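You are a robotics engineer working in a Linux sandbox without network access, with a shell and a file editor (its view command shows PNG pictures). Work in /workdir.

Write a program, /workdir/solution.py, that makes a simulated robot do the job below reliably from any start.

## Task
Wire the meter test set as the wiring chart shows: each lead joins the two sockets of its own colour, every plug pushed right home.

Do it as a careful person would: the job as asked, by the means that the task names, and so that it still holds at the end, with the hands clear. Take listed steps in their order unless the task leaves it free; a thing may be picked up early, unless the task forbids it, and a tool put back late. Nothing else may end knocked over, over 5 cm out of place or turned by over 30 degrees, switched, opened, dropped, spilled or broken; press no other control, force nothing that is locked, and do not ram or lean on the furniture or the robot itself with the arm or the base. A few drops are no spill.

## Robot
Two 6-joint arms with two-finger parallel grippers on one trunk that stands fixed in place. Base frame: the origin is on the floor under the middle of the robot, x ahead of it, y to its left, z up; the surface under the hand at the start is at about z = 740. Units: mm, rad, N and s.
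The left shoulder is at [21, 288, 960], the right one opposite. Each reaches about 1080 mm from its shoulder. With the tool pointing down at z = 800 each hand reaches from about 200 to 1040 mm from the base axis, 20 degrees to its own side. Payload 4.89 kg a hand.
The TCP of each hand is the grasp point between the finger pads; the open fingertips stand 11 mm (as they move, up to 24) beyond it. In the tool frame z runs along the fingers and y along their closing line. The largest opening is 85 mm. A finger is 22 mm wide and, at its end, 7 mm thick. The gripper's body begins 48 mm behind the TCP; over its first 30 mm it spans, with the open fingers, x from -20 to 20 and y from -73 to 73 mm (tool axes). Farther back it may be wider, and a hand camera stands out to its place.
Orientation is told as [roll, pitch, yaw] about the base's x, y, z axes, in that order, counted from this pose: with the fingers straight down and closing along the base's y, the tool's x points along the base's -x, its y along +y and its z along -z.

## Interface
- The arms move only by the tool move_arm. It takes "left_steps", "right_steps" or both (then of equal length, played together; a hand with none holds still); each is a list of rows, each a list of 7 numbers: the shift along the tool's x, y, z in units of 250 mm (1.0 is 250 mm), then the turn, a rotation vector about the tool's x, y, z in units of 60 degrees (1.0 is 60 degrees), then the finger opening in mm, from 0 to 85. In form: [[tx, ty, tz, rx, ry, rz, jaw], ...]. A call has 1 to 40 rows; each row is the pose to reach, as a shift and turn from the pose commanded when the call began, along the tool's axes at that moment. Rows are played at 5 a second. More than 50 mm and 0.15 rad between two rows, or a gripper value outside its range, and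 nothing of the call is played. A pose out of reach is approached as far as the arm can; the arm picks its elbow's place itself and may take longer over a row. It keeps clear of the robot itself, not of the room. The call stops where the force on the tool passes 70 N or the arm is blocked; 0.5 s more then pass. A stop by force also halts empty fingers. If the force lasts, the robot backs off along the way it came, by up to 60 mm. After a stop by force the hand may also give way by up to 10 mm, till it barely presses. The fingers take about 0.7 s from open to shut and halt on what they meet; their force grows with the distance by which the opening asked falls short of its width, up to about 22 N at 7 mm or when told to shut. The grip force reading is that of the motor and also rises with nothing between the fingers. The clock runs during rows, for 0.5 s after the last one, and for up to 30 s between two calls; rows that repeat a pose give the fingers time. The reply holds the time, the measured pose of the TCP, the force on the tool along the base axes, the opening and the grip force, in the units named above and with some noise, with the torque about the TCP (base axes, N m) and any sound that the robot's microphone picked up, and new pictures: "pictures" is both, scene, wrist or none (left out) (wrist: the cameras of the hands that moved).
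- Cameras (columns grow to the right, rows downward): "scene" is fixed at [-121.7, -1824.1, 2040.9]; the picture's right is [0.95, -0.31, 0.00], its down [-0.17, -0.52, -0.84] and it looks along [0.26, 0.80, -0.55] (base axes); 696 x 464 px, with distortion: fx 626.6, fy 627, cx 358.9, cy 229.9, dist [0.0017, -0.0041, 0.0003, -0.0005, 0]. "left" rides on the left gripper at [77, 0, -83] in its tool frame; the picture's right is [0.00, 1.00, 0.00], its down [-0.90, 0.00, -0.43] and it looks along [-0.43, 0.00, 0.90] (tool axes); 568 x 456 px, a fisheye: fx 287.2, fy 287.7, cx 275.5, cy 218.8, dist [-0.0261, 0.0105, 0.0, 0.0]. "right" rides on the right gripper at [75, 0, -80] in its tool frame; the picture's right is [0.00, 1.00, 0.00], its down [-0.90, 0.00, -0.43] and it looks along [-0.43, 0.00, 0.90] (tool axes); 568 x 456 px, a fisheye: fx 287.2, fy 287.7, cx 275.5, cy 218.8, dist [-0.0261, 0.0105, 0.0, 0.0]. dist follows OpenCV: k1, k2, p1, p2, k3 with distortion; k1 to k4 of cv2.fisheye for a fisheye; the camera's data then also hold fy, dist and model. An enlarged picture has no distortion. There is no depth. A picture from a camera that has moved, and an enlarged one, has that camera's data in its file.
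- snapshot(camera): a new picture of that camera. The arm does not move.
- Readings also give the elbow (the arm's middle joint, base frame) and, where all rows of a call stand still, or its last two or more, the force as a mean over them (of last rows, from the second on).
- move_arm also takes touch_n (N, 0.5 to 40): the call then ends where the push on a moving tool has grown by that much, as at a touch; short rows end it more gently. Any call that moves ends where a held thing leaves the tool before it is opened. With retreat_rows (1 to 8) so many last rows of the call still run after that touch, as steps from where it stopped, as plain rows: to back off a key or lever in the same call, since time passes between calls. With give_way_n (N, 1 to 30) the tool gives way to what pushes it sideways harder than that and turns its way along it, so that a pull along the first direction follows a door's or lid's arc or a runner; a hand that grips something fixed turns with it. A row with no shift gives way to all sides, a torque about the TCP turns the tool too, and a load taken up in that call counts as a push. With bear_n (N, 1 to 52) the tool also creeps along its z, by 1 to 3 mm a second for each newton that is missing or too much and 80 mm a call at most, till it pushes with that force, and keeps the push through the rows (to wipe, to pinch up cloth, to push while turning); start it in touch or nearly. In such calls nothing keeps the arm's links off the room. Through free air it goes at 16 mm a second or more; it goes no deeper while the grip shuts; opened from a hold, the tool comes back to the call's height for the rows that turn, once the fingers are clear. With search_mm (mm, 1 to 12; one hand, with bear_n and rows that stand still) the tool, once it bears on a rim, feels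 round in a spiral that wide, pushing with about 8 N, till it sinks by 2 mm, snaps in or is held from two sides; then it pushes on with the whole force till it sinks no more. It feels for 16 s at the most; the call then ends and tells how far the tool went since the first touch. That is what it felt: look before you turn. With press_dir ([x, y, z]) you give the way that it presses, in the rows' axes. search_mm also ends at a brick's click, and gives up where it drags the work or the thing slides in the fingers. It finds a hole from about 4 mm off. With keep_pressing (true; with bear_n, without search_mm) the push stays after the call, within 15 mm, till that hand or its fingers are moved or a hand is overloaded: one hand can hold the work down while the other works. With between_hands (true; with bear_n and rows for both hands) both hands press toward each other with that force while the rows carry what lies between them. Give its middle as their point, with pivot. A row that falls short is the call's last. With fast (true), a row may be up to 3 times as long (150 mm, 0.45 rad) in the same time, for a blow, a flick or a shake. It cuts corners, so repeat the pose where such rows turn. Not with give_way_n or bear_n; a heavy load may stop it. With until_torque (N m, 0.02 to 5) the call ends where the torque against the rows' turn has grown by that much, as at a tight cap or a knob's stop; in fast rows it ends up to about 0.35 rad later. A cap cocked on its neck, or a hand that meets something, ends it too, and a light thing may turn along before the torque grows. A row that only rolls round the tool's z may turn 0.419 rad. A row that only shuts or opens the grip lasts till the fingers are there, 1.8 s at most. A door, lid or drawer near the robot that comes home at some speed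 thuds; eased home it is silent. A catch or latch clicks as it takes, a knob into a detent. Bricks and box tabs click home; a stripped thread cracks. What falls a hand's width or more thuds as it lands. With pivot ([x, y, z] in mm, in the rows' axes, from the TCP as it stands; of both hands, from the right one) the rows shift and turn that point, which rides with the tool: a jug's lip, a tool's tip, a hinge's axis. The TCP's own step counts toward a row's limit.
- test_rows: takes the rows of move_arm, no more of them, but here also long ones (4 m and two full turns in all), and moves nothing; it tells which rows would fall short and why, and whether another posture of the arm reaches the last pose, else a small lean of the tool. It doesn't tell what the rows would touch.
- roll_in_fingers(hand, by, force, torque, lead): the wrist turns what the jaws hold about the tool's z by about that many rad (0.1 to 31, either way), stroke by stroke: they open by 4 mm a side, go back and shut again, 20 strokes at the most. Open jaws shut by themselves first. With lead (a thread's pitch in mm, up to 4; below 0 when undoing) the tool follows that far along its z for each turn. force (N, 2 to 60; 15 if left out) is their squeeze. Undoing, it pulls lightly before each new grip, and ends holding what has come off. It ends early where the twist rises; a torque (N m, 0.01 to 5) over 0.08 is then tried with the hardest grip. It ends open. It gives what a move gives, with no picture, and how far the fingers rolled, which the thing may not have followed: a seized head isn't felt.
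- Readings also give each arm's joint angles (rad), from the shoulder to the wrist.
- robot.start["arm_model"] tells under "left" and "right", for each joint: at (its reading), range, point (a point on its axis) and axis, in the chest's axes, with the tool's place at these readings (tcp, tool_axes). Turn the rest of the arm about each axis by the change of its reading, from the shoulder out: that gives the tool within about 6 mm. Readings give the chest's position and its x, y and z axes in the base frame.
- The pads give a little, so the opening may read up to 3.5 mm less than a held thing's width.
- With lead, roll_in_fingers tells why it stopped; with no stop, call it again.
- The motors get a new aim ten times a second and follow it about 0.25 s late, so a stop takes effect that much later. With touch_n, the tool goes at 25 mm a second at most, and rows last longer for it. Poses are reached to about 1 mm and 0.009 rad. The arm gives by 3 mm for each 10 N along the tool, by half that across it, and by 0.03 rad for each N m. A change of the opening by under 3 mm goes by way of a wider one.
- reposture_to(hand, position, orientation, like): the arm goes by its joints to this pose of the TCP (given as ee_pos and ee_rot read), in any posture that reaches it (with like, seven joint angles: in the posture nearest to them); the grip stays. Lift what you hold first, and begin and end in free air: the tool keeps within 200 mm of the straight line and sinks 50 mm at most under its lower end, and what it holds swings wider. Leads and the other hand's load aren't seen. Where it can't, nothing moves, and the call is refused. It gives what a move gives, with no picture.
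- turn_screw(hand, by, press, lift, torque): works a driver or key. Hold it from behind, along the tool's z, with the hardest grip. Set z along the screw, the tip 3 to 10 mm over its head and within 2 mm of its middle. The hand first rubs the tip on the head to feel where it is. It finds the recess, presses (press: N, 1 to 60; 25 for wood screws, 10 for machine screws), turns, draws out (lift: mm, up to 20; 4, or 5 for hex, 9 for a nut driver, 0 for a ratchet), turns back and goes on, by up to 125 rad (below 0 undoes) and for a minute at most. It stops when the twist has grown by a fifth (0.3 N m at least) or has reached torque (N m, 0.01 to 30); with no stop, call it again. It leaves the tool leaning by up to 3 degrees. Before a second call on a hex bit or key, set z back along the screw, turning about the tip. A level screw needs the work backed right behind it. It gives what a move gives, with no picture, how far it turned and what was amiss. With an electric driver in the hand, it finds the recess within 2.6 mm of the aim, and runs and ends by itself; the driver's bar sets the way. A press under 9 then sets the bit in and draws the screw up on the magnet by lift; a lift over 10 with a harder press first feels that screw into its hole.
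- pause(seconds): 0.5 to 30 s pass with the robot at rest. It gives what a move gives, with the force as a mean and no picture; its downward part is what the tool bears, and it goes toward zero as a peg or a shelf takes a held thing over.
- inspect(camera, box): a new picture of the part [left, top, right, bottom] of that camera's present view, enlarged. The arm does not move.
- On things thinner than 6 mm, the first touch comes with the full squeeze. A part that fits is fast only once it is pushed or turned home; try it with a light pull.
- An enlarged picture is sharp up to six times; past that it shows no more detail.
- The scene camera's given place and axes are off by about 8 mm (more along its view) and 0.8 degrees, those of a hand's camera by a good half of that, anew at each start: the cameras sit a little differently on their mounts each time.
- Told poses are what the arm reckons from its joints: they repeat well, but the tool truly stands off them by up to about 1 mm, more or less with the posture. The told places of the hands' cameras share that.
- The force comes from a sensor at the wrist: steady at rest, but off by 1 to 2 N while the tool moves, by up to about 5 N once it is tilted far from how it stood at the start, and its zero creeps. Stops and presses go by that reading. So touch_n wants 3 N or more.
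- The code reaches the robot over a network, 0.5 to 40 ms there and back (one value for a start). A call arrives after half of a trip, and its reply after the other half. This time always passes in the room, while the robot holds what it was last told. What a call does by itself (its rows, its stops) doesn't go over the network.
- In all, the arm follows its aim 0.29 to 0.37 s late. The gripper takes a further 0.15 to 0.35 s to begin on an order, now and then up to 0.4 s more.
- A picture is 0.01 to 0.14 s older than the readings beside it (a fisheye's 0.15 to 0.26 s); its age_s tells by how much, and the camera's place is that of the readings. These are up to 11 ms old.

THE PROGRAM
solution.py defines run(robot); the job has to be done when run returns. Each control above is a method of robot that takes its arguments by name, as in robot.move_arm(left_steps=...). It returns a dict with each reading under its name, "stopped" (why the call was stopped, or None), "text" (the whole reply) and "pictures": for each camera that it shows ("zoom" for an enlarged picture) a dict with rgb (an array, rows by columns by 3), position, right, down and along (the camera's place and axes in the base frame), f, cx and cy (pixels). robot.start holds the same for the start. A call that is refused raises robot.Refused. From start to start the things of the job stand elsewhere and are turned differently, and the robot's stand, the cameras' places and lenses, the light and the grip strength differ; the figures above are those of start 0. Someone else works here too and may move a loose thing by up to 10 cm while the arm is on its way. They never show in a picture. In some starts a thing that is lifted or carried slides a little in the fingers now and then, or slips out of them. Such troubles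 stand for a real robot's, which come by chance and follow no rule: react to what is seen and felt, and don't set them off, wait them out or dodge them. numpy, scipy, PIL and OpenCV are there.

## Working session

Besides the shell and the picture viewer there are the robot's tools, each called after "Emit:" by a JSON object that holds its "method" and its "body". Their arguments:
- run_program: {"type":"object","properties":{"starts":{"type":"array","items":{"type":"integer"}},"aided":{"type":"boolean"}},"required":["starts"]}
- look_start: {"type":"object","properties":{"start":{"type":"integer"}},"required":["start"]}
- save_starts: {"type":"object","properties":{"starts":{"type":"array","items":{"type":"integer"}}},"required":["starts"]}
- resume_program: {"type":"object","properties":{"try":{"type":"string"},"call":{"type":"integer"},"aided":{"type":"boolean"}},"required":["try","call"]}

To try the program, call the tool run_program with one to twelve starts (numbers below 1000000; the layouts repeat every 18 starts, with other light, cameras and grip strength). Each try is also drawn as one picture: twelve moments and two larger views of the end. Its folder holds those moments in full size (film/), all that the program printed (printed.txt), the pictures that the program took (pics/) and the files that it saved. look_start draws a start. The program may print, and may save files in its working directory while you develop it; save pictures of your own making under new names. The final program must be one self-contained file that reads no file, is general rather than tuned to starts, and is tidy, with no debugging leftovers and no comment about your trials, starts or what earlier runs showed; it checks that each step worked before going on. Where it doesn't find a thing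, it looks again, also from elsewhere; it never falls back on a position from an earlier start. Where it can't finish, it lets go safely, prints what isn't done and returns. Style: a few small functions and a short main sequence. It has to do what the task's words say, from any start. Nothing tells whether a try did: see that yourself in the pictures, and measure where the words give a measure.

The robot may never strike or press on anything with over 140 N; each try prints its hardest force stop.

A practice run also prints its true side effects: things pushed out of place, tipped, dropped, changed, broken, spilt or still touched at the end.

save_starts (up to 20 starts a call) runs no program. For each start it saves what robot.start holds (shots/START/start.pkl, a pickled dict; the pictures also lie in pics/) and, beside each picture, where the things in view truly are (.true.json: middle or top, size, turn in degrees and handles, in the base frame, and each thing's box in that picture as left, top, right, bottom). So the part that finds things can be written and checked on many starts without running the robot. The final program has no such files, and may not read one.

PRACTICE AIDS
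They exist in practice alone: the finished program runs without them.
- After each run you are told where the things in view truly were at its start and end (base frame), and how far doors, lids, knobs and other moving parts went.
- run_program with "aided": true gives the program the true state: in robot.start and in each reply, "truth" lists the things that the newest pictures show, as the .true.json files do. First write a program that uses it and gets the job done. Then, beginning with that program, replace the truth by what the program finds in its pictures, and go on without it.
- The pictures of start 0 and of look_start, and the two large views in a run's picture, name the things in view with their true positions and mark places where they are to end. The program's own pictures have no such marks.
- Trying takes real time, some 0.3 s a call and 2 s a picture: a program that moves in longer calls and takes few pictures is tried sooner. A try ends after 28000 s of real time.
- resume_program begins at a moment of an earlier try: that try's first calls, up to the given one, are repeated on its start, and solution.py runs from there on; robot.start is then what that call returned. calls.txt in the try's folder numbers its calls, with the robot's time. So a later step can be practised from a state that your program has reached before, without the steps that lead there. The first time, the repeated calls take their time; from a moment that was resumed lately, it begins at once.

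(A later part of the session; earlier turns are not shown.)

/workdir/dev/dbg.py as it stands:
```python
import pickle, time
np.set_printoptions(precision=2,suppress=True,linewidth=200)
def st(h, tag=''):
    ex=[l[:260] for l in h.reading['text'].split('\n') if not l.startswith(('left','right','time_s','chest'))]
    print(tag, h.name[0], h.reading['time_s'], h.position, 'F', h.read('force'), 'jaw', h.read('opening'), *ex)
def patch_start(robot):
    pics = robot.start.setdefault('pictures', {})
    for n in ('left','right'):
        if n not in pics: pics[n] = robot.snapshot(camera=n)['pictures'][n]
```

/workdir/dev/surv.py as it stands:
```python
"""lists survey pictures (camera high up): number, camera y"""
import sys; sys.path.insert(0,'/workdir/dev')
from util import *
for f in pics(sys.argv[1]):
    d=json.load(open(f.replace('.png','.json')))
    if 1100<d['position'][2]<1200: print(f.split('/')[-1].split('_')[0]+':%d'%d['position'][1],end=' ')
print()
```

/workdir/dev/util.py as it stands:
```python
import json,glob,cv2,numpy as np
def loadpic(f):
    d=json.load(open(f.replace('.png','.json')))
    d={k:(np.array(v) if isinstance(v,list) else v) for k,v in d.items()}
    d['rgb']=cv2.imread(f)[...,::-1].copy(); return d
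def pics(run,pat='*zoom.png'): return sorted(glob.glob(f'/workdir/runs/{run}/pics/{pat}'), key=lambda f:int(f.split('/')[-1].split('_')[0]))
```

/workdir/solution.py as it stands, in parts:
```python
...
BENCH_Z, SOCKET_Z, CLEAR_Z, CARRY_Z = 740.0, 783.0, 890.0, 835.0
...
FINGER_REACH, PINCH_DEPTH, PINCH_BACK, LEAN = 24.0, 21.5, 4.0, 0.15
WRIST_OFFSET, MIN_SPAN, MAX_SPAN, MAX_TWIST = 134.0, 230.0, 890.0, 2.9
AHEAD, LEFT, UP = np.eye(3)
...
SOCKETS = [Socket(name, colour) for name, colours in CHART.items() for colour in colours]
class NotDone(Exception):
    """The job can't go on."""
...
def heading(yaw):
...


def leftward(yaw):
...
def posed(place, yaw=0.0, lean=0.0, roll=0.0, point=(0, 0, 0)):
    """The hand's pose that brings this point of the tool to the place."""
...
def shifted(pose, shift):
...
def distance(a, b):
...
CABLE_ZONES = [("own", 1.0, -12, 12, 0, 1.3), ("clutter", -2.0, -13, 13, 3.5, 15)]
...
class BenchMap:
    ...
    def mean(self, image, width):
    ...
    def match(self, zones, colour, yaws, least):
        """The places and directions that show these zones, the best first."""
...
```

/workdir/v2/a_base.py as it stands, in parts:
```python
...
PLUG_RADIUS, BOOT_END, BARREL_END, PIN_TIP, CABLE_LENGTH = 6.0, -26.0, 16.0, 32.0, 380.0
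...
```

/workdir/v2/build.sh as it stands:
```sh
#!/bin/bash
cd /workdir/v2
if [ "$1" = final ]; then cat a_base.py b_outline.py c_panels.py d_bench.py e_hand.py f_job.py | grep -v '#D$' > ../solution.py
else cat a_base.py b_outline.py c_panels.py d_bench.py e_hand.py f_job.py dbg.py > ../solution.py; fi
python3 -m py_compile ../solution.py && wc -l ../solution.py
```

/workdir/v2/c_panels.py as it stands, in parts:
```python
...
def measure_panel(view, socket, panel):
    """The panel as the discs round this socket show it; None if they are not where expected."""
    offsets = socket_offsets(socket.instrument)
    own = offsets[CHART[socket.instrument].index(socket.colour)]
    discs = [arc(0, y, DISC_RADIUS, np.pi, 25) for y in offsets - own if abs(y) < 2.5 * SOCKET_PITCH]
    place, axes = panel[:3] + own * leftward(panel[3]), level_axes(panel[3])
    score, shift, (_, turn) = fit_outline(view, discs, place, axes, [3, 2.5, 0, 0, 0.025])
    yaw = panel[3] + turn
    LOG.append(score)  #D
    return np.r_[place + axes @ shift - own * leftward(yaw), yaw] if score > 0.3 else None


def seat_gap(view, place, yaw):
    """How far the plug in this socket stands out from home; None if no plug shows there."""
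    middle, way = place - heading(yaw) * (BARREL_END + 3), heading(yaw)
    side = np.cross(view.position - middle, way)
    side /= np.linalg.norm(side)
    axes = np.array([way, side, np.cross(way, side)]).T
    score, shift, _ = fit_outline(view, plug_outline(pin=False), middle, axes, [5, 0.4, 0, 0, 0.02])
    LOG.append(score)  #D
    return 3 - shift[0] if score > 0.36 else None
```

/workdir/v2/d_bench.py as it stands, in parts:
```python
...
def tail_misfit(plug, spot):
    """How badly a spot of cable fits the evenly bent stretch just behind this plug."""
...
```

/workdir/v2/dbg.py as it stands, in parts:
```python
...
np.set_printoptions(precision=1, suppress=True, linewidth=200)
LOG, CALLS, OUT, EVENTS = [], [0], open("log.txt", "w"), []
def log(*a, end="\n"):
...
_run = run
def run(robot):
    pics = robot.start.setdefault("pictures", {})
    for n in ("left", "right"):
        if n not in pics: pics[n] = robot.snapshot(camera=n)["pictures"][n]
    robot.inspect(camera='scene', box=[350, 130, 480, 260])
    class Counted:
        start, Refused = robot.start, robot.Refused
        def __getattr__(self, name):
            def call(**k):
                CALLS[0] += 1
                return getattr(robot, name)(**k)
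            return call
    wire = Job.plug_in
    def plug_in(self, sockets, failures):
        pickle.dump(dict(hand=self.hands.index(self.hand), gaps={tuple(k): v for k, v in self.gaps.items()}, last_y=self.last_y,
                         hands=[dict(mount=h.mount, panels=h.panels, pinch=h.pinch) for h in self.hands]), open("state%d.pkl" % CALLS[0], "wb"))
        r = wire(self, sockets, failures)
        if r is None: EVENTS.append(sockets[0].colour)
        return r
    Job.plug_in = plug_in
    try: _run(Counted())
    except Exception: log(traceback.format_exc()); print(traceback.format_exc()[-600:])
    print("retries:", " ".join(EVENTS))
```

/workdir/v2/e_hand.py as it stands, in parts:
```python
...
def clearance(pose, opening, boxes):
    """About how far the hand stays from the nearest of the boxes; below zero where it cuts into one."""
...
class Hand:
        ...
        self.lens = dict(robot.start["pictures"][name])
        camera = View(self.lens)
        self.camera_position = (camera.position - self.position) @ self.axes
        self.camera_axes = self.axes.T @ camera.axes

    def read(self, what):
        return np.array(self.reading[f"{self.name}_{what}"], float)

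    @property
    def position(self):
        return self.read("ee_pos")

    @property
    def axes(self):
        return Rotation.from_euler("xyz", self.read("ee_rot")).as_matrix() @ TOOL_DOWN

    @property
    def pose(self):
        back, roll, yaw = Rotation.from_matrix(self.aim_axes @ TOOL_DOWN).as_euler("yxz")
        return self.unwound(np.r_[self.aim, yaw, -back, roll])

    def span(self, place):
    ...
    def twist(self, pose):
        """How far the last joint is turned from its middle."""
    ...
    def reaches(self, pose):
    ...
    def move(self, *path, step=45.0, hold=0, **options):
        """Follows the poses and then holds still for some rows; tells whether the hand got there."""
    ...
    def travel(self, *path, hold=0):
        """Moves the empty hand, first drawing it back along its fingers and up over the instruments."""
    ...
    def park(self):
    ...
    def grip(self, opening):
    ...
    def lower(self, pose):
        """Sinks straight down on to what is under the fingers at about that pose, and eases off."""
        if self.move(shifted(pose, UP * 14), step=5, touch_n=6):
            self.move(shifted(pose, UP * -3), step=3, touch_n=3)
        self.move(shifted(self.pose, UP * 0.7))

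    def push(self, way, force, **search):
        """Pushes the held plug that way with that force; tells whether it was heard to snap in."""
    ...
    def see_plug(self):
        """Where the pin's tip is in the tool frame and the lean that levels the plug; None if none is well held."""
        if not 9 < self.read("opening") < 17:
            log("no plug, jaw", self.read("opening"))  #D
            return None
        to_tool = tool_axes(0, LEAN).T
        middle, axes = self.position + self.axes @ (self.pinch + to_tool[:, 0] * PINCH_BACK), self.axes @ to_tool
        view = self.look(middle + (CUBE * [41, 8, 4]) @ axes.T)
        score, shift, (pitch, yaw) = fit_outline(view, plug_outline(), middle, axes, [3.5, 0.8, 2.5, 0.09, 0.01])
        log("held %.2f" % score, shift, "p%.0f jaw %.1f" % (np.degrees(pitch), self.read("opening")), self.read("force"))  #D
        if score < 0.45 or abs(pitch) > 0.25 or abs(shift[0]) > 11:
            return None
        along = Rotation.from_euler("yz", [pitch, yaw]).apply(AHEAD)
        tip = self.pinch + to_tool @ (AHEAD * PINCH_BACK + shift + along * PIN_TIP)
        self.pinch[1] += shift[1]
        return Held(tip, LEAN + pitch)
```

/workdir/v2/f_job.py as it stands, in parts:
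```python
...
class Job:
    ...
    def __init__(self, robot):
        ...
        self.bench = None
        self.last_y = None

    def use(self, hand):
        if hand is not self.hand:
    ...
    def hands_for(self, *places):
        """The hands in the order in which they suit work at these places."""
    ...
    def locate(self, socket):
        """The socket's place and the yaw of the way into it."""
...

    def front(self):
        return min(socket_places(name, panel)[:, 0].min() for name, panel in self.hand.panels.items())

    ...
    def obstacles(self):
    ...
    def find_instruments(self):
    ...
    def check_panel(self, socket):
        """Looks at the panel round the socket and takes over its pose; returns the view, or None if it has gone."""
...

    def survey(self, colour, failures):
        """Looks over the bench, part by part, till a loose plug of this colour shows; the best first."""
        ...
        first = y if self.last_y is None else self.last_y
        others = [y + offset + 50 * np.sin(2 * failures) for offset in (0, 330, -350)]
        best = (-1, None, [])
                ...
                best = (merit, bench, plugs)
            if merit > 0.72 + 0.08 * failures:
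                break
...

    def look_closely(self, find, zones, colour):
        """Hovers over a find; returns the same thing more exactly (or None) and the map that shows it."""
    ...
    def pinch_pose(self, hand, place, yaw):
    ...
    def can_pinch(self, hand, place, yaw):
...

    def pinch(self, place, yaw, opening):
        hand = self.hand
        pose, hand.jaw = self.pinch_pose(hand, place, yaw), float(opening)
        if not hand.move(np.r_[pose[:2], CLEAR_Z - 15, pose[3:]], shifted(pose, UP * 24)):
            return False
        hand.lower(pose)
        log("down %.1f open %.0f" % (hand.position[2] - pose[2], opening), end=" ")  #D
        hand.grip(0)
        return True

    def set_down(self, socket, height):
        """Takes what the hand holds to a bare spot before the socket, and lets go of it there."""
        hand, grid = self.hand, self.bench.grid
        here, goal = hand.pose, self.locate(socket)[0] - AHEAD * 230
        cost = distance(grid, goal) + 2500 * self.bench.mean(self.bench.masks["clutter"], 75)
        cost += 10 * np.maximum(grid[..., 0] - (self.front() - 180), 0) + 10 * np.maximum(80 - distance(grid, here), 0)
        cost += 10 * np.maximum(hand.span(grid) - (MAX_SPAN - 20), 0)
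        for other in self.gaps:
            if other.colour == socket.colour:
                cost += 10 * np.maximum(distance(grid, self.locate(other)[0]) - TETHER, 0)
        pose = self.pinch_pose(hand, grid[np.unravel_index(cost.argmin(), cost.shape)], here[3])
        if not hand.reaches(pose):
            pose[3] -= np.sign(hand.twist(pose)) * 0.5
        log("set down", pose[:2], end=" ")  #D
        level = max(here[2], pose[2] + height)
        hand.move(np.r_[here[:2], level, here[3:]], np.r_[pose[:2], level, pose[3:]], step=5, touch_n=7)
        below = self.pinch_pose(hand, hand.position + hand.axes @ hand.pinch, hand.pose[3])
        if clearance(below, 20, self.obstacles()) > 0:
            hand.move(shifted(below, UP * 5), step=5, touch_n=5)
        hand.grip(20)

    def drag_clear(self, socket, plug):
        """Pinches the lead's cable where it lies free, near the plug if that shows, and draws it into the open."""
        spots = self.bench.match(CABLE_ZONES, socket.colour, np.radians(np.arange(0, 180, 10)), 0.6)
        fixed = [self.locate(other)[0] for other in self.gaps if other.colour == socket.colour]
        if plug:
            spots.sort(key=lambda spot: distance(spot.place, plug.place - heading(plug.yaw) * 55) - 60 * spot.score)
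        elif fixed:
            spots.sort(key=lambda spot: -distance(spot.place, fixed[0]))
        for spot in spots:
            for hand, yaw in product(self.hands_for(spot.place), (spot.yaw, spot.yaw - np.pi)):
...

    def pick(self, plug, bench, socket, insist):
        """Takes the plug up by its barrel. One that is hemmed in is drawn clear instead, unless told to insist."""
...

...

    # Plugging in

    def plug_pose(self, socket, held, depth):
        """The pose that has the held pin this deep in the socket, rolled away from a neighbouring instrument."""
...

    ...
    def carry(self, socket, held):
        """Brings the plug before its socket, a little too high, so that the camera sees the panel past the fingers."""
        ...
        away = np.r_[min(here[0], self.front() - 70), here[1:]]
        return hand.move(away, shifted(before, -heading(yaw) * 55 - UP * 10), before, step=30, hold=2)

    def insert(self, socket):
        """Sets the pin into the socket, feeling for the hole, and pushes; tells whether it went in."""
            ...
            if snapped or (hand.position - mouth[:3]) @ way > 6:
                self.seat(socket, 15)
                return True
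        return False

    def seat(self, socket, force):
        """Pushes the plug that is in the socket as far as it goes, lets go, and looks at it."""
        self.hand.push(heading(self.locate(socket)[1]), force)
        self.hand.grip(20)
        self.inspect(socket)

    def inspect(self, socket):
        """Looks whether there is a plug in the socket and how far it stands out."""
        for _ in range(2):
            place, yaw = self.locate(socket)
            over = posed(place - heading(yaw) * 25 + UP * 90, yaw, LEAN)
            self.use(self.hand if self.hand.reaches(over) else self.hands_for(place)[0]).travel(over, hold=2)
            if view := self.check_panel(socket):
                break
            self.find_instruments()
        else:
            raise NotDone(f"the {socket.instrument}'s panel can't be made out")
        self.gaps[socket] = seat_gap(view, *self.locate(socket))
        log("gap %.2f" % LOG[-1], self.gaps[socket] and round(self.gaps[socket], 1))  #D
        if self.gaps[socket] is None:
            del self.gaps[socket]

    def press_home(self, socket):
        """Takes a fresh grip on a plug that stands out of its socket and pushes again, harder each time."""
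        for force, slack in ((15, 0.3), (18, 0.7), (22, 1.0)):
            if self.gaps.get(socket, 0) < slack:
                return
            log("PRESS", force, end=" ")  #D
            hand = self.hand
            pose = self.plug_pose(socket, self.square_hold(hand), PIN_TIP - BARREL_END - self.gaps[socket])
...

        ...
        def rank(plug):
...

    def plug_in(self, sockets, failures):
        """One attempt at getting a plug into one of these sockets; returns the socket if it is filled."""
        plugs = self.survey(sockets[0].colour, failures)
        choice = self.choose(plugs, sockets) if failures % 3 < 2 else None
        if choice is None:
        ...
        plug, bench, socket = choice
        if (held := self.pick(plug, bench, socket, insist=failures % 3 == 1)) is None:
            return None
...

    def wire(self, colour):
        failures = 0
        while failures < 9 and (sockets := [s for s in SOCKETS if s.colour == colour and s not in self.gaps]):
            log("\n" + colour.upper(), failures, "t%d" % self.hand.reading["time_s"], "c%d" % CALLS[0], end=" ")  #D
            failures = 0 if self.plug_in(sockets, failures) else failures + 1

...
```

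View /workdir/v/m.png

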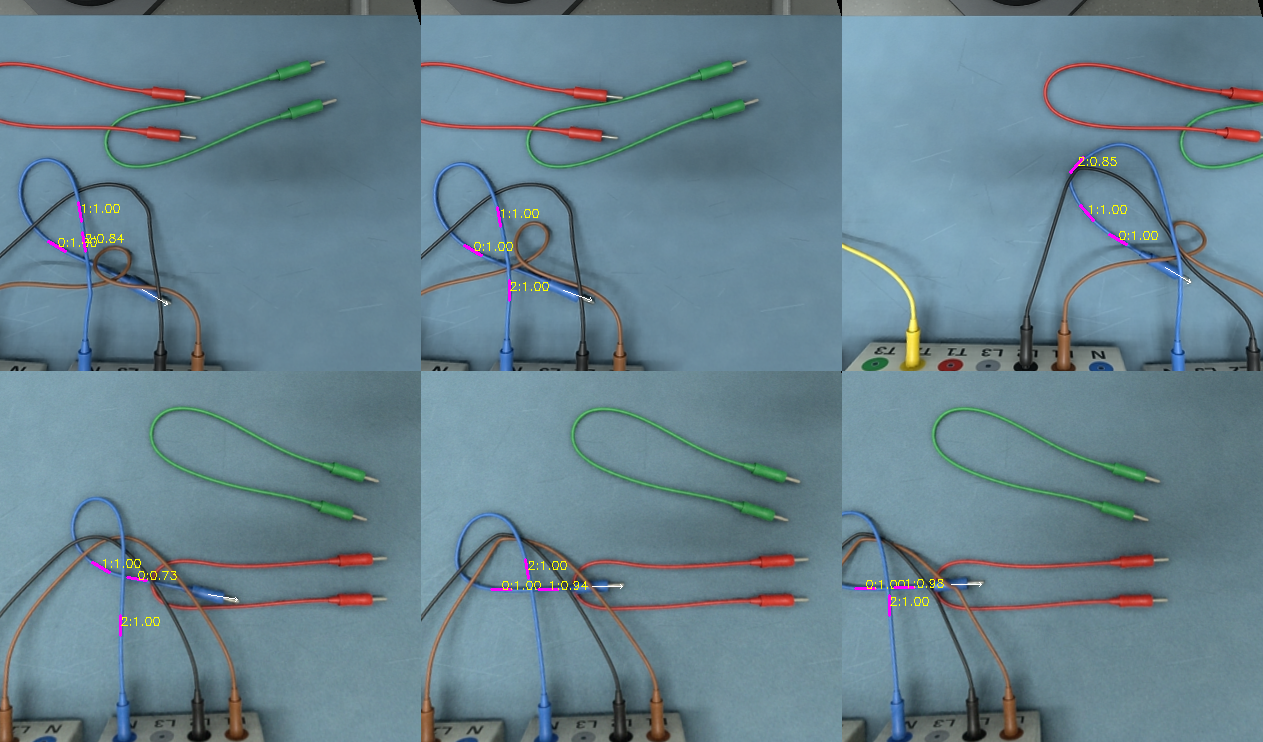

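```bash
cd /workdir && python3 - <<'EOF'
def rep(a,b,cnt=1):
    global s
    assert s.count(a)==cnt,(a,s.count(a))
    s=s.replace(a,b)
p='v2/c_panels.py'; s=open(p).read()
rep("yaw] if score > 0.3 else None","yaw] if score > 0.45 else None")
rep("if score > 0.36 else None","if score > 0.39 else None")
open(p,'w').write(s)

p='v2/e_hand.py'; s=open(p).read()
rep('''    @property
    def pose(self):''','''    @property
    def holds_plug(self):
        return 9 < self.read("opening") < 17

    @property
    def pose(self):''')
rep('''        if not 9 < self.read("opening") < 17:''','''        if not self.holds_plug:''')
rep('''        """Sinks straight down on to what is under the fingers at about that pose, and eases off."""
        if self.move(shifted(pose, UP * 14), step=5, touch_n=6):
            self.move(shifted(pose, UP * -3), step=3, touch_n=3)
        self.move(shifted(self.pose, UP * 0.7))
''','''        """Sinks till the fingers touch down, and eases off; tells whether that was at about this pose."""
        if self.move(shifted(pose, UP * 14), step=5, touch_n=6):
            self.move(shifted(pose, UP * -3), step=3, touch_n=3)
        self.move(shifted(self.pose, UP * 0.7))
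        log("down %.1f open %.0f" % (self.position[2] - pose[2], self.jaw), end=" ")  #D
        return self.position[2] < pose[2] + 4.5
''')
open(p,'w').write(s)

p='v2/f_job.py'; s=open(p).read()
a=s.index("    def pinch(self, place"); b=s.index("    def pick(self")
s=s[:a]+'''    def pinch(self, place, yaw, opening):
        """Shuts the fingers on what lies there; tells whether they got down to the bench for it."""
        hand = self.hand
        pose, hand.jaw = self.pinch_pose(hand, place, yaw), float(opening)
        down = hand.move(np.r_[pose[:2], CLEAR_Z - 15, pose[3:]], shifted(pose, UP * 24)) and hand.lower(pose)
        if down:
            hand.grip(0)
        return down

    def bare_spot(self, socket, plug_place):
        """Where to take the pinched part of a lead: on bare bench before the socket, so far that its plug follows."""
        hand, grid = self.hand, self.bench.grid
        tail = distance(hand.position, plug_place)
        excesses = [grid[..., 0] - (self.front() - 180), tail + 80 - distance(grid, plug_place),
                    hand.span(grid) - (MAX_SPAN - 20)]
        excesses += [distance(grid, place) - (CABLE_LENGTH - 20 - max(tail, 60)) for place in self.filled(socket.colour)]
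        cost = distance(grid, self.locate(socket)[0] - AHEAD * 230) + 10 * np.maximum(excesses, 0).sum(0)
        cost += 2500 * self.bench.mean(self.bench.masks["clutter"], 75)
        return grid[np.unravel_index(cost.argmin(), cost.shape)]

    def set_down(self, spot, height):
        """Takes what the hand holds toward the spot, as far as it follows freely, and lets go of it on the bench."""
        hand = self.hand
        here = hand.pose
        pose = self.pinch_pose(hand, spot, here[3])
        if not hand.reaches(pose):
            pose[3] -= np.sign(hand.twist(pose)) * 0.5
        log("set down", pose[:2], end=" ")  #D
        level = max(here[2], pose[2] + height)
        hand.move(np.r_[here[:2], level, here[3:]], np.r_[pose[:2], level, pose[3:]], step=5, touch_n=5 + self.failures / 2)
        below = self.pinch_pose(hand, hand.position + hand.axes @ hand.pinch, hand.pose[3])
        log("at", below[:2], hand.read("force"), end=" ")  #D
        if clearance(below, 20, self.obstacles()) > 0:
            hand.move(shifted(below, UP * 5), step=5, touch_n=5)
        hand.grip(20)

    def drag_clear(self, socket, plug):
        """Pinches the lead's cable where it lies free, near the plug if that shows, and draws it into the open."""
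        spots = self.bench.match(CABLE_ZONES, socket.colour, np.radians(np.arange(0, 180, 10)), 0.6)
        if plug:
            spots.sort(key=lambda spot: tail_misfit(plug, spot) - 80 * spot.score)
        else:
            spots.sort(key=lambda spot: -sum(distance(spot.place, place) for place in self.filled(socket.colour)))
        ways = [(hand, spot._replace(yaw=yaw)) for spot in spots[:8] for hand in self.hands_for(spot.place)
                for yaw in (spot.yaw, spot.yaw - np.pi) if self.can_pinch(hand, spot.place, yaw)]
        log("no cable spot", len(spots)) if not ways else 0  #D
        for hand, spot in ways[:1]:
            self.use(hand)
            found, _ = self.look_closely(spot, CABLE_ZONES, socket.colour)
            log("DRAG", hand.name[0], spot.place[:2], found and ("%.2f" % found.score, found.place[:2]), end=" ")  #D
            if found and self.can_pinch(hand, found.place, found.yaw) and self.pinch(found.place, found.yaw, 12):
                self.set_down(self.bare_spot(socket, (plug or found).place), 25)

'''+s[b:]
a=s.index("    def pick(self"); b=s.index("    # Plugging in")
s=s[:a]+'''    def pick(self, plug, bench, socket):
        """Takes the plug up by its barrel. At every other attempt, one that is hemmed in is drawn clear instead."""
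        hand = self.hand
        places = [plug.place - heading(plug.yaw) * (PINCH_BACK + more) for more in (0, -4, 3)]
        place = max(places, key=lambda place: min(bench.room(place, plug.yaw).min(), 16))
        room = bench.room(place, plug.yaw)
        log("room", room, end=" ")  #D
        left, right = np.clip(room - 8, 7.5, 10.5)
        if room.min() < 15 and self.failures % 2 == 0:
            self.drag_clear(socket, plug)
        elif self.pinch(place + leftward(plug.yaw) * (left - right) / 2, plug.yaw, left + right):
            hand.move(np.r_[hand.pose[:2], CARRY_Z, hand.pose[3:]], step=20, hold=1)
            if held := hand.see_plug():
                return held
            self.give_back(socket)
        return None

    def give_back(self, socket):
        """Empties the hand, laying whatever it holds on the bench."""
        if self.hand.read("opening") > 1.5:
            self.set_down(self.bare_spot(socket, self.hand.position), 50)
        else:
            self.hand.grip(20)

'''+s[b:]
rep("        self.last_y = None\n","        self.last_y = None\n        self.failures = 0\n")
rep('''    def front(self):''','''    def filled(self, colour):
        """The places of the sockets of this colour that have their plug."""
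        return [self.locate(socket)[0] for socket in self.gaps if socket.colour == colour]

    def front(self):''')
rep("def survey(self, colour, failures):","def survey(self, colour):")
rep("np.sin(2 * failures)","np.sin(2 * self.failures)")
rep("0.72 + 0.08 * failures","0.72 + 0.06 * self.failures")
rep('''before, step=30, hold=2)''','''before,
                         step=20, hold=2, touch_n=14 + self.failures)''')
a=s.index("    def seat(self"); b=s.index("    def press_home")
s=s[:a]+'''    def seat(self, socket, force):
        """Pushes the plug that is in the socket as far as it goes, lets go, and looks at it."""
        if self.hand.holds_plug:
            self.hand.push(heading(self.locate(socket)[1]), force)
        self.hand.grip(20)
        self.inspect(socket)

    def view_socket(self, socket, turn):
        """A view of the socket from above; if its panel is no longer there, the instruments are sought anew."""
        for _ in range(2):
            place, yaw = self.locate(socket)
            over = posed(place - heading(yaw) * 25 + UP * 90, yaw + turn, LEAN)
            self.use(self.hand if self.hand.reaches(over) else self.hands_for(place)[0]).travel(over, hold=2)
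            if view := self.check_panel(socket):
                return view
            self.find_instruments()
        raise NotDone(f"the {socket.instrument}'s panel can't be made out")

    def inspect(self, socket):
        """Notes how far the plug in the socket stands out, looking from more sides if none shows."""
        self.gaps.pop(socket, None)
        for turn in (0, 0.4, -0.4):
            gap = seat_gap(self.view_socket(socket, turn), *self.locate(socket))
            log("gap %.2f" % LOG[-1], gap and round(gap, 1))  #D
            if gap is not None:
                self.gaps[socket] = gap
                return

'''+s[b:]
rep('''    def plug_in(self, sockets, failures):''','''    def plug_in(self, sockets):''')
rep("self.survey(sockets[0].colour, failures)","self.survey(sockets[0].colour)")
rep("if failures % 3 < 2 else None","if self.failures % 4 < 3 else None")
rep("self.pick(plug, bench, socket, insist=failures % 3 == 1)","self.pick(plug, bench, socket)")
rep('''        failures = 0
        while failures < 9 and''','''        self.failures = 0
        while self.failures < 10 and''')
rep('''colour.upper(), failures, "t%d"''','''colour.upper(), self.failures, "t%d"''')
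rep("            failures = 0 if self.plug_in(sockets, failures) else failures + 1","            self.failures = 0 if self.plug_in(sockets) else self.failures + 1")
open(p,'w').write(s)

p='v2/dbg.py'; s=open(p).read()
rep("    robot.inspect(camera='scene', box=[350, 130, 480, 260])\n","")
rep("def plug_in(self, sockets, failures):","def plug_in(self, sockets):\n        JOB[:] = [self]")
rep("wire(self, sockets, failures)","wire(self, sockets)")
rep("LOG, CALLS,","JOB = []\nLOG, CALLS,")
rep("    try: _run(Counted())\n",'''    try:
        _run(Counted())
        if EXTRA:
            job = JOB[0]; log("\\nEXTRA 0 t0 [!", *job.hands[0].panels.values())
            job.find_instruments()
            for socket in SOCKETS[::5]:
                for turn in (0.4, -0.4):
                    g = seat_gap(job.view_socket(socket, turn), *job.locate(socket)); log("G %.2f" % LOG[-1], g and round(g, 1), round(job.gaps.get(socket, 99), 1))
            job.hand.jaw = 85.0; m = job.hand.panels["meter"]
            job.hand.travel(posed(np.array([m[0] - 150, m[1], 1050.0]), 0, 1.1), hold=2)
            robot.inspect(camera=job.hand.name, box=[150, 90, 400, 330])
            job.hand.park()
''')
s="EXTRA = True\n"+s
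open(p,'w').write(s)
EOF
v2/build.sh; python3 -m pyflakes solution.py 2>&1 | head; sed -n '/def plug_in/,/^def run/p' v2/f_job.py
```

```text
957 ../solution.py
python3.13: No module named pyflakes
    def plug_in(self, sockets):
        """One attempt at getting a plug into one of these sockets; returns the socket if it is filled."""
        plugs = self.survey(sockets[0].colour)
        choice = self.choose(plugs, sockets) if self.failures % 4 < 3 else None
        if choice is None:
            self.drag_clear(sockets[0], plugs[0] if plugs else None)
            return None
        plug, bench, socket = choice
        if (held := self.pick(plug, bench, socket)) is None:
            return None
        place, _ = self.locate(socket)
        self.last_y = np.clip(plug.place[1], place[1] - 250, place[1] + 250)
        log("  ->", socket.instrument, end=" ")  #D
        in_place = self.carry(socket, held) and self.check_panel(socket)
        if not in_place or not self.insert(socket):
            self.give_back(socket)
        if not in_place:
            self.inspect(socket)
        self.press_home(socket)
        return socket if socket in self.gaps else None

    def wire(self, colour):
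        self.failures = 0
        while self.failures < 10 and (sockets := [s for s in SOCKETS if s.colour == colour and s not in self.gaps]):
            log("\n" + colour.upper(), self.failures, "t%d" % self.hand.reading["time_s"], "c%d" % CALLS[0], end=" ")  #D
            self.failures = 0 if self.plug_in(sockets) else self.failures + 1

    def check_all(self):
        """Looks at every socket, pushes loose plugs home, and tells whether all are."""
        for socket in SOCKETS:
            self.inspect(socket)
            self.press_home(socket)
        return all(map(self.is_home, SOCKETS))


def run(robot):
```

```bash
cd /workdir && python3 - <<'EOF'
def rep(a,b,cnt=1):
    global s
    assert s.count(a)==cnt,(a,s.count(a))
    s=s.replace(a,b)
p='v2/f_job.py'; s=open(p).read()
rep('''        if plug:
            spots.sort(key=lambda spot: tail_misfit(plug, spot) - 80 * spot.score)
        else:
            spots.sort(key=lambda spot: -sum(distance(spot.place, place) for place in self.filled(socket.colour)))
        ways = [(hand, spot._replace(yaw=yaw)) for spot in spots[:8] for hand''','''        spots.sort(key=rank)
        ways = [(hand, spot._replace(yaw=yaw)) for spot in spots for hand''')
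rep('''        spots = self.bench.match(CABLE_ZONES, socket.colour, np.radians(np.arange(0, 180, 10)), 0.6)
''','''        def rank(spot):
            misfit = tail_misfit(plug, spot) if plug else -sum(distance(spot.place, p) for p in self.filled(socket.colour))
            return misfit - 80 * spot.score + 12 * self.failures * self.random.random()

        spots = self.bench.match(CABLE_ZONES, socket.colour, np.radians(np.arange(0, 180, 10)), 0.6)
''')
rep("        self.failures = 0\n\n    def use","        self.failures = 0\n        self.random = np.random.default_rng(0)\n\n    def use")
rep("self.bare_spot(socket, self.hand.position), 50)","self.bare_spot(socket, self.hand.position), 70)")
rep('''                self.seat(socket, 15)
                return True
        return False
''','''                self.seat(socket, 15)
                return True
        hand.move(self.plug_pose(socket, held, -12), step=5)
        return False
''')
rep('''        in_place = self.carry(socket, held) and self.check_panel(socket)
        if not in_place or not self.insert(socket):
            self.give_back(socket)
        if not in_place:
            self.inspect(socket)
''','''        if not (self.carry(socket, held) and self.check_panel(socket) and self.insert(socket)):
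            self.give_back(socket)
            self.inspect(socket)
''')
open(p,'w').write(s)
EOF
v2/build.sh
```

```text
958 ../solution.py
```

Emit:
{"method": "run_program", "body": {"starts": [4,9,10,11,12,15,16,17]}}

```text
start 4: the program ran to its end; ended at 1005 s after 462 calls; force stops 0; side effects: none; picture: runs/012_start4/film.png
truly, at the start (base frame, mm): brown test lead middle [591.0, -126.0, 743.0]; brown test plug middle [578.0, -5.0, 746.0], turned -3.0 degrees; brown test plug middle [618.0, -7.0, 746.0], turned -3.0 degrees; black test lead middle [522.0, 20.0, 744.0]; black test plug middle [547.0, 140.0, 746.0], turned -21.0 degrees; black test plug middle [585.0, 125.0, 746.0], turned -21.0 degrees; grey test lead middle [492.0, -331.0, 744.0]; grey test plug middle [613.0, -320.0, 746.0], turned -93.0 degrees; grey test plug middle [611.0, -360.0, 746.0], turned -94.0 degrees; blue test lead middle [603.0, 165.0, 743.0]; blue test plug middle [632.0, 284.0, 746.0], turned -23.0 degrees; blue test plug middle [669.0, 268.0, 746.0], turned -23.0 degrees; red test lead middle [482.0, 172.0, 743.0]; red test plug middle [478.0, 294.0, 746.0], turned -7.0 degrees; red test plug middle [517.0, 289.0, 746.0], turned -7.0 degrees; yellow test lead middle [513.0, -48.0, 744.0]
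truly, at the end (base frame, mm): brown test lead middle [663.0, 224.0, 774.0]; brown test plug middle [736.0, 321.0, 782.0], turned -92.0 degrees; brown test plug middle [730.0, 113.0, 782.0], turned -94.0 degrees; black test lead middle [641.0, 187.0, 766.0]; black test plug middle [727.0, 79.0, 782.0], turned -94.0 degrees; black test plug middle [735.0, 287.0, 782.0], turned -93.0 degrees; grey test lead middle [647.0, 158.0, 779.0]; grey test plug middle [734.0, 253.0, 782.0], turned -90.0 degrees; grey test plug middle [724.0, 45.0, 782.0], turned -95.0 degrees; blue test lead middle [627.0, 168.0, 759.0]; blue test plug middle [732.0, 147.0, 782.0], turned -89.0 degrees; blue test plug middle [733.0, 219.0, 782.0], turned -91.0 degrees; red test lead middle [630.0, -89.0, 771.0]; red test plug middle [722.0, -186.0, 782.0], turned -84.0 degrees; red test plug middle [721.0, 11.0, 782.0], turned -93.0 degrees; yellow test lead middle [638.0, -129.0, 770.0]
retries: red grey

start 9: the program ran to its end; ended at 984 s after 471 calls; force stops 0; side effects: none; picture: runs/012_start9/film.png
truly, at the start (base frame, mm): brown test lead middle [600.0, -100.0, 743.0]; brown test plug middle [585.0, 21.0, 746.0], turned 0.0 degrees; brown test plug middle [625.0, 21.0, 746.0], turned 0.0 degrees; black test lead middle [533.0, -100.0, 744.0]; black test plug middle [517.0, 21.0, 746.0], turned 0.0 degrees; black test plug middle [558.0, 21.0, 746.0], turned 0.0 degrees; grey test lead middle [504.0, -364.0, 743.0]; grey test plug middle [622.0, -396.0, 746.0], turned -113.0 degrees; grey test plug middle [606.0, -432.0, 746.0], turned -113.0 degrees; blue test lead middle [550.0, 128.0, 743.0]; blue test plug middle [576.0, 238.0, 746.0],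 turned -21.0 degrees; blue test plug middle [624.0, 237.0, 746.0], turned -23.0 degrees; red test lead middle [615.0, 261.0, 743.0]; red test plug middle [590.0, 382.0, 746.0], turned 3.0 degrees; red test plug middle [630.0, 382.0, 746.0], turned 1.0 degrees; yellow test lead middle [470.0, -120.0, 743.0]
truly, at the end (base frame, mm): brown test lead middle [683.0, 171.0, 766.0]; brown test plug middle [740.0, 49.0, 782.0], turned -89.0 degrees; brown test plug middle [731.0, 259.0, 782.0], turned -88.0 degrees; black test lead middle [629.0, 115.0, 763.0]; black test plug middle [732.0, 225.0, 782.0], turned -87.0 degrees; black test plug middle [741.0, 15.0, 782.0], turned -88.0 degrees; grey test lead middle [641.0, 82.0, 772.0]; grey test plug middle [742.0, -19.0, 782.0], turned -89.0 degrees; grey test plug middle [734.0, 191.0, 782.0], turned -88.0 degrees; blue test lead middle [668.0, 74.0, 767.0]; blue test plug middle [735.0, 157.0, 782.0], turned -87.0 degrees; blue test plug middle [739.0, 83.0, 782.0], turned -89.0 degrees; red test lead middle [635.0, -121.0, 758.0]; red test plug middle [718.0, -230.0, 782.0], turned -91.0 degrees; red test plug middle [743.0, -53.0, 782.0], turned -87.0 degrees; yellow test lead middle [644.0, -178.0, 762.0]
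retries: blue brown grey

start 10: the program ran to its end; ended at 1044 s after 501 calls; force stops 0; side effects: none; picture: runs/012_start10/film.png
truly, at the start (base frame, mm): brown test lead middle [453.0, -150.0, 743.0]; brown test plug middle [435.0, -29.0, 746.0], turned 0.0 degrees; brown test plug middle [475.0, -29.0, 746.0], turned 0.0 degrees; black test lead middle [385.0, -150.0, 743.0]; black test plug middle [367.0, -29.0, 746.0], turned 0.0 degrees; black test plug middle [407.0, -29.0, 746.0], turned 0.0 degrees; grey test lead middle [399.0, -403.0, 744.0]; grey test plug middle [519.0, -427.0, 746.0], turned -110.0 degrees; grey test plug middle [505.0, -465.0, 746.0], turned -110.0 degrees; blue test lead middle [406.0, 104.0, 744.0]; blue test plug middle [389.0, 221.0, 746.0], turned -2.0 degrees; blue test plug middle [439.0, 227.0, 746.0], turned -7.0 degrees; red test lead middle [451.0, 195.0, 744.0]; red test plug middle [398.0, 306.0, 746.0], turned 16.0 degrees; red test plug middle [436.0, 317.0, 746.0], turned 17.0 degrees; yellow test lead middle [308.0, -69.0, 743.0]
truly, at the end (base frame, mm): brown test lead middle [539.0, 146.0, 762.0]; brown test plug middle [597.0, 223.0, 782.0], turned -94.0 degrees; brown test plug middle [603.0, 10.0, 782.0], turned -99.0 degrees; black test lead middle [489.0, 86.0, 764.0]; black test plug middle [595.0, 189.0, 782.0], turned -94.0 degrees; black test plug middle [598.0, -24.0, 782.0], turned -98.0 degrees; grey test lead middle [491.0, 43.0, 769.0]; grey test plug middle [593.0, -58.0, 782.0], turned -99.0 degrees; grey test plug middle [593.0, 155.0, 782.0], turned -94.0 degrees; blue test lead middle [501.0, 59.0, 758.0]; blue test plug middle [590.0, 121.0,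 782.0], turned -93.0 degrees; blue test plug middle [608.0, 43.0, 782.0], turned -99.0 degrees; red test lead middle [504.0, -184.0, 759.0]; red test plug middle [568.0, -282.0, 782.0], turned 88.0 degrees; red test plug middle [588.0, -91.0, 782.0], turned -98.0 degrees; yellow test lead middle [486.0, -216.0, 766.0]
retries: brown brown brown brown brown

start 11: the program ran to its end; ended at 887 s after 429 calls; force stops 0; side effects: none; picture: runs/012_start11/film.png
truly, at the start (base frame, mm): brown test lead middle [450.0, -150.0, 743.0]; brown test plug middle [435.0, -29.0, 746.0], turned 0.0 degrees; brown test plug middle [475.0, -29.0, 746.0], turned 0.0 degrees; black test lead middle [383.0, -150.0, 744.0]; black test plug middle [367.0, -29.0, 746.0], turned 0.0 degrees; black test plug middle [408.0, -29.0, 746.0], turned 0.0 degrees; grey test lead middle [339.0, -442.0, 744.0]; grey test plug middle [460.0, -431.0, 746.0], turned -93.0 degrees; grey test plug middle [458.0, -471.0, 746.0], turned -94.0 degrees; blue test lead middle [483.0, 201.0, 743.0]; blue test plug middle [463.0, 321.0, 746.0], turned 1.0 degrees; blue test plug middle [503.0, 322.0, 746.0], turned 1.0 degrees; red test lead middle [397.0, 187.0, 743.0]; red test plug middle [388.0, 309.0, 746.0], turned -4.0 degrees; red test plug middle [428.0, 306.0, 746.0], turned -4.0 degrees; yellow test lead middle [320.0, -143.0, 743.0]
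truly, at the end (base frame, mm): brown test lead middle [457.0, 74.0, 763.0]; brown test plug middle [528.0, 197.0, 782.0], turned -82.0 degrees; brown test plug middle [596.0, 2.0, 782.0], turned -93.0 degrees; black test lead middle [456.0, 46.0, 763.0]; black test plug middle [533.0, 163.0, 782.0], turned -82.0 degrees; black test plug middle [594.0, -32.0, 782.0], turned -93.0 degrees; grey test lead middle [468.0, 15.0, 772.0]; grey test plug middle [592.0, -66.0, 782.0], turned -93.0 degrees; grey test plug middle [538.0, 129.0, 782.0], turned -84.0 degrees; blue test lead middle [487.0, 73.0, 772.0]; blue test plug middle [543.0, 96.0, 782.0], turned -82.0 degrees; blue test plug middle [598.0, 36.0, 782.0], turned 88.0 degrees; red test lead middle [485.0, -162.0, 760.0]; red test plug middle [568.0, -280.0, 782.0], turned -90.0 degrees; red test plug middle [590.0, -100.0, 782.0], turned -93.0 degrees; yellow test lead middle [487.0, -222.0, 768.0]
retries:

start 12: the program ran to its end; ended at 1045 s after 473 calls; force stops 0; side effects: none; picture: runs/012_start12/film.png
truly, at the start (base frame, mm): brown test lead middle [601.0, -100.0, 743.0]; brown test plug middle [585.0, 21.0, 746.0], turned 1.0 degrees; brown test plug middle [625.0, 21.0, 746.0], turned 0.0 degrees; black test lead middle [535.0, -101.0, 743.0]; black test plug middle [517.0, 21.0, 746.0], turned 0.0 degrees; black test plug middle [561.0, 19.0, 748.0], turned 8.0 degrees; grey test lead middle [507.0, -405.0, 744.0]; grey test plug middle [628.0, -395.0, 746.0], turned -94.0 degrees; grey test plug middle [625.0, -435.0, 746.0], turned -94.0 degrees; blue test lead middle [565.0, 111.0, 743.0]; blue test plug middle [544.0, 233.0, 746.0], turned 0.0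 degrees; blue test plug middle [584.0, 233.0, 746.0], turned -179.0 degrees; red test lead middle [608.0, 260.0, 747.0]; red test plug middle [555.0, 370.0, 746.0], turned 19.0 degrees; red test plug middle [593.0, 383.0, 746.0], turned 19.0 degrees; yellow test lead middle [453.0, -126.0, 743.0]
truly, at the end (base frame, mm): brown test lead middle [636.0, 159.0, 765.0]; brown test plug middle [718.0, 53.0, 782.0], turned -90.0 degrees; brown test plug middle [730.0, 265.0, 782.0], turned -85.0 degrees; black test lead middle [618.0, 128.0, 763.0]; black test plug middle [733.0, 232.0, 782.0], turned -85.0 degrees; black test plug middle [718.0, 19.0, 782.0], turned -90.0 degrees; grey test lead middle [628.0, 92.0, 774.0]; grey test plug middle [718.0, -15.0, 782.0], turned -90.0 degrees; grey test plug middle [736.0, 198.0, 782.0], turned -87.0 degrees; blue test lead middle [637.0, 96.0, 760.0]; blue test plug middle [738.0, 164.0, 782.0], turned -84.0 degrees; blue test plug middle [718.0, 87.0, 782.0], turned -90.0 degrees; red test lead middle [629.0, -140.0, 759.0]; red test plug middle [716.0, -233.0, 782.0], turned -85.0 degrees; red test plug middle [718.0, -49.0, 782.0], turned -90.0 degrees; yellow test lead middle [637.0, -178.0, 761.0]
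retries: blue red grey

start 15: the program ran to its end; ended at 940 s after 442 calls; force stops 0; side effects: none; picture: runs/012_start15/film.png
truly, at the start (base frame, mm): brown test lead middle [450.0, -150.0, 743.0]; brown test plug middle [435.0, -29.0, 746.0], turned 0.0 degrees; brown test plug middle [475.0, -29.0, 746.0], turned 0.0 degrees; black test lead middle [383.0, -150.0, 744.0]; black test plug middle [367.0, -29.0, 746.0], turned 0.0 degrees; black test plug middle [408.0, -29.0, 746.0], turned 0.0 degrees; grey test lead middle [303.0, -482.0, 744.0]; grey test plug middle [407.0, -418.0, 746.0], turned -66.0 degrees; grey test plug middle [423.0, -454.0, 746.0], turned -66.0 degrees; blue test lead middle [487.0, 175.0, 743.0]; blue test plug middle [448.0, 290.0, 746.0], turned 11.0 degrees; blue test plug middle [487.0, 297.0, 746.0], turned 11.0 degrees; red test lead middle [381.0, 165.0, 743.0]; red test plug middle [366.0, 286.0, 746.0], turned -1.0 degrees; red test plug middle [406.0, 286.0, 746.0], turned -1.0 degrees; yellow test lead middle [318.0, -196.0, 743.0]
truly, at the end (base frame, mm): brown test lead middle [471.0, 94.0, 763.0]; brown test plug middle [565.0, 208.0, 782.0], turned -86.0 degrees; brown test plug middle [593.0, 3.0, 782.0], turned -92.0 degrees; black test lead middle [471.0, 63.0, 763.0]; black test plug middle [567.0, 174.0, 782.0], turned -86.0 degrees; black test plug middle [592.0, -31.0, 782.0], turned -92.0 degrees; grey test lead middle [497.0, 50.0, 771.0]; grey test plug middle [570.0, 141.0, 782.0], turned -88.0 degrees; grey test plug middle [591.0, -65.0, 782.0], turned -92.0 degrees; blue test lead middle [479.0, 75.0, 763.0]; blue test plug middle [595.0, 37.0, 782.0],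 turned 88.0 degrees; blue test plug middle [572.0, 107.0, 782.0], turned -86.0 degrees; red test lead middle [488.0, -184.0, 765.0]; red test plug middle [568.0, -280.0, 782.0], turned -90.0 degrees; red test plug middle [590.0, -99.0, 782.0], turned -91.0 degrees; yellow test lead middle [489.0, -229.0, 768.0]
retries: red

start 16: the program ran to its end; ended at 1661 s after 850 calls; force stops 0; side effects: none; picture: runs/012_start16/film.png
truly, at the start (base frame, mm): brown test lead middle [456.0, -226.0, 743.0]; brown test plug middle [426.0, -108.0, 746.0], turned 7.0 degrees; brown test plug middle [465.0, -104.0, 746.0], turned 7.0 degrees; black test lead middle [359.0, -82.0, 745.0]; black test plug middle [391.0, 36.0, 746.0], turned -26.0 degrees; black test plug middle [428.0, 19.0, 746.0], turned -26.0 degrees; grey test lead middle [321.0, -454.0, 744.0]; grey test plug middle [436.0, -415.0, 746.0], turned -79.0 degrees; grey test plug middle [443.0, -454.0, 746.0], turned -80.0 degrees; blue test lead middle [464.0, 99.0, 745.0]; blue test plug middle [419.0, 211.0, 746.0], turned 24.0 degrees; blue test plug middle [476.0, 224.0, 746.0], turned 12.0 degrees; red test lead middle [424.0, 184.0, 743.0]; red test plug middle [376.0, 296.0, 746.0], turned 15.0 degrees; red test plug middle [414.0, 307.0, 746.0], turned 15.0 degrees; yellow test lead middle [334.0, -172.0, 748.0]
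truly, at the end (base frame, mm): brown test lead middle [500.0, 106.0, 776.0]; brown test plug middle [568.0, 202.0, 782.0], turned -76.0 degrees; brown test plug middle [568.0, 3.0, 782.0], turned -90.0 degrees; black test lead middle [536.0, 4.0, 777.0]; black test plug middle [568.0, -30.0, 782.0], turned -83.0 degrees; black test plug middle [576.0, 169.0, 782.0], turned -75.0 degrees; grey test lead middle [493.0, 43.0, 777.0]; grey test plug middle [584.0, 136.0, 782.0], turned 100.0 degrees; grey test plug middle [568.0, -65.0, 782.0], turned -90.0 degrees; blue test lead middle [471.0, 54.0, 764.0]; blue test plug middle [568.0, 37.0, 782.0], turned -90.0 degrees; blue test plug middle [592.0, 103.0, 782.0], turned -76.0 degrees; red test lead middle [465.0, -184.0, 773.0]; red test plug middle [568.0, -280.0, 782.0], turned -90.0 degrees; red test plug middle [568.0, -99.0, 782.0], turned -90.0 degrees; yellow test lead middle [547.0, -134.0, 762.0]
Not done: the yellow plug is not home in the load.
retries: blue black yellow yellow yellow yellow yellow yellow yellow yellow yellow yellow grey yellow yellow yellow yellow yellow yellow yellow yellow yellow yellow yellow yellow yellow yellow yellow yellow yellow yellow yellow yellow

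start 17: the program ran to its end; ended at 993 s after 474 calls; force stops 0; side effects: none; picture: runs/012_start17/film.png
truly, at the start (base frame, mm): brown test lead middle [551.0, -100.0, 743.0]; brown test plug middle [535.0, 21.0, 746.0], turned 0.0 degrees; brown test plug middle [575.0, 21.0, 746.0], turned 0.0 degrees; black test lead middle [483.0, -100.0, 744.0]; black test plug middle [467.0, 21.0, 746.0], turned 0.0 degrees; black test plug middle [508.0, 21.0, 746.0], turned 0.0 degrees; grey test lead middle [447.0, -360.0, 744.0]; grey test plug middle [568.0, -377.0, 746.0], turned -106.0 degrees; grey test plug middle [557.0, -416.0, 746.0], turned -107.0 degrees; blue test lead middle [563.0, 167.0, 744.0]; blue test plug middle [530.0, 291.0, 746.0], turned 9.0 degrees; blue test plug middle [602.0, 285.0, 746.0], turned -5.0 degrees; red test lead middle [533.0, 248.0, 743.0]; red test plug middle [533.0, 370.0, 747.0], turned -3.0 degrees; red test plug middle [572.0, 365.0, 746.0], turned -7.0 degrees; yellow test lead middle [431.0, -87.0, 743.0]
truly, at the end (base frame, mm): brown test lead middle [620.0, 176.0, 768.0]; brown test plug middle [695.0, 276.0, 782.0], turned -95.0 degrees; brown test plug middle [698.0, 55.0, 782.0], turned -89.0 degrees; black test lead middle [590.0, 130.0, 763.0]; black test plug middle [692.0, 242.0, 782.0], turned -95.0 degrees; black test plug middle [699.0, 21.0, 782.0], turned -89.0 degrees; grey test lead middle [599.0, 94.0, 774.0]; grey test plug middle [700.0, -13.0, 782.0], turned -89.0 degrees; grey test plug middle [689.0, 208.0, 782.0], turned -97.0 degrees; blue test lead middle [598.0, 108.0, 764.0]; blue test plug middle [698.0, 89.0, 782.0], turned -89.0 degrees; blue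 test plug middle [686.0, 174.0, 782.0], turned -95.0 degrees; red test lead middle [601.0, -129.0, 764.0]; red test plug middle [691.0, -215.0, 782.0], turned -91.0 degrees; red test plug middle [700.0, -47.0, 782.0], turned -88.0 degrees; yellow test lead middle [601.0, -165.0, 766.0]
retries: blue brown red
```

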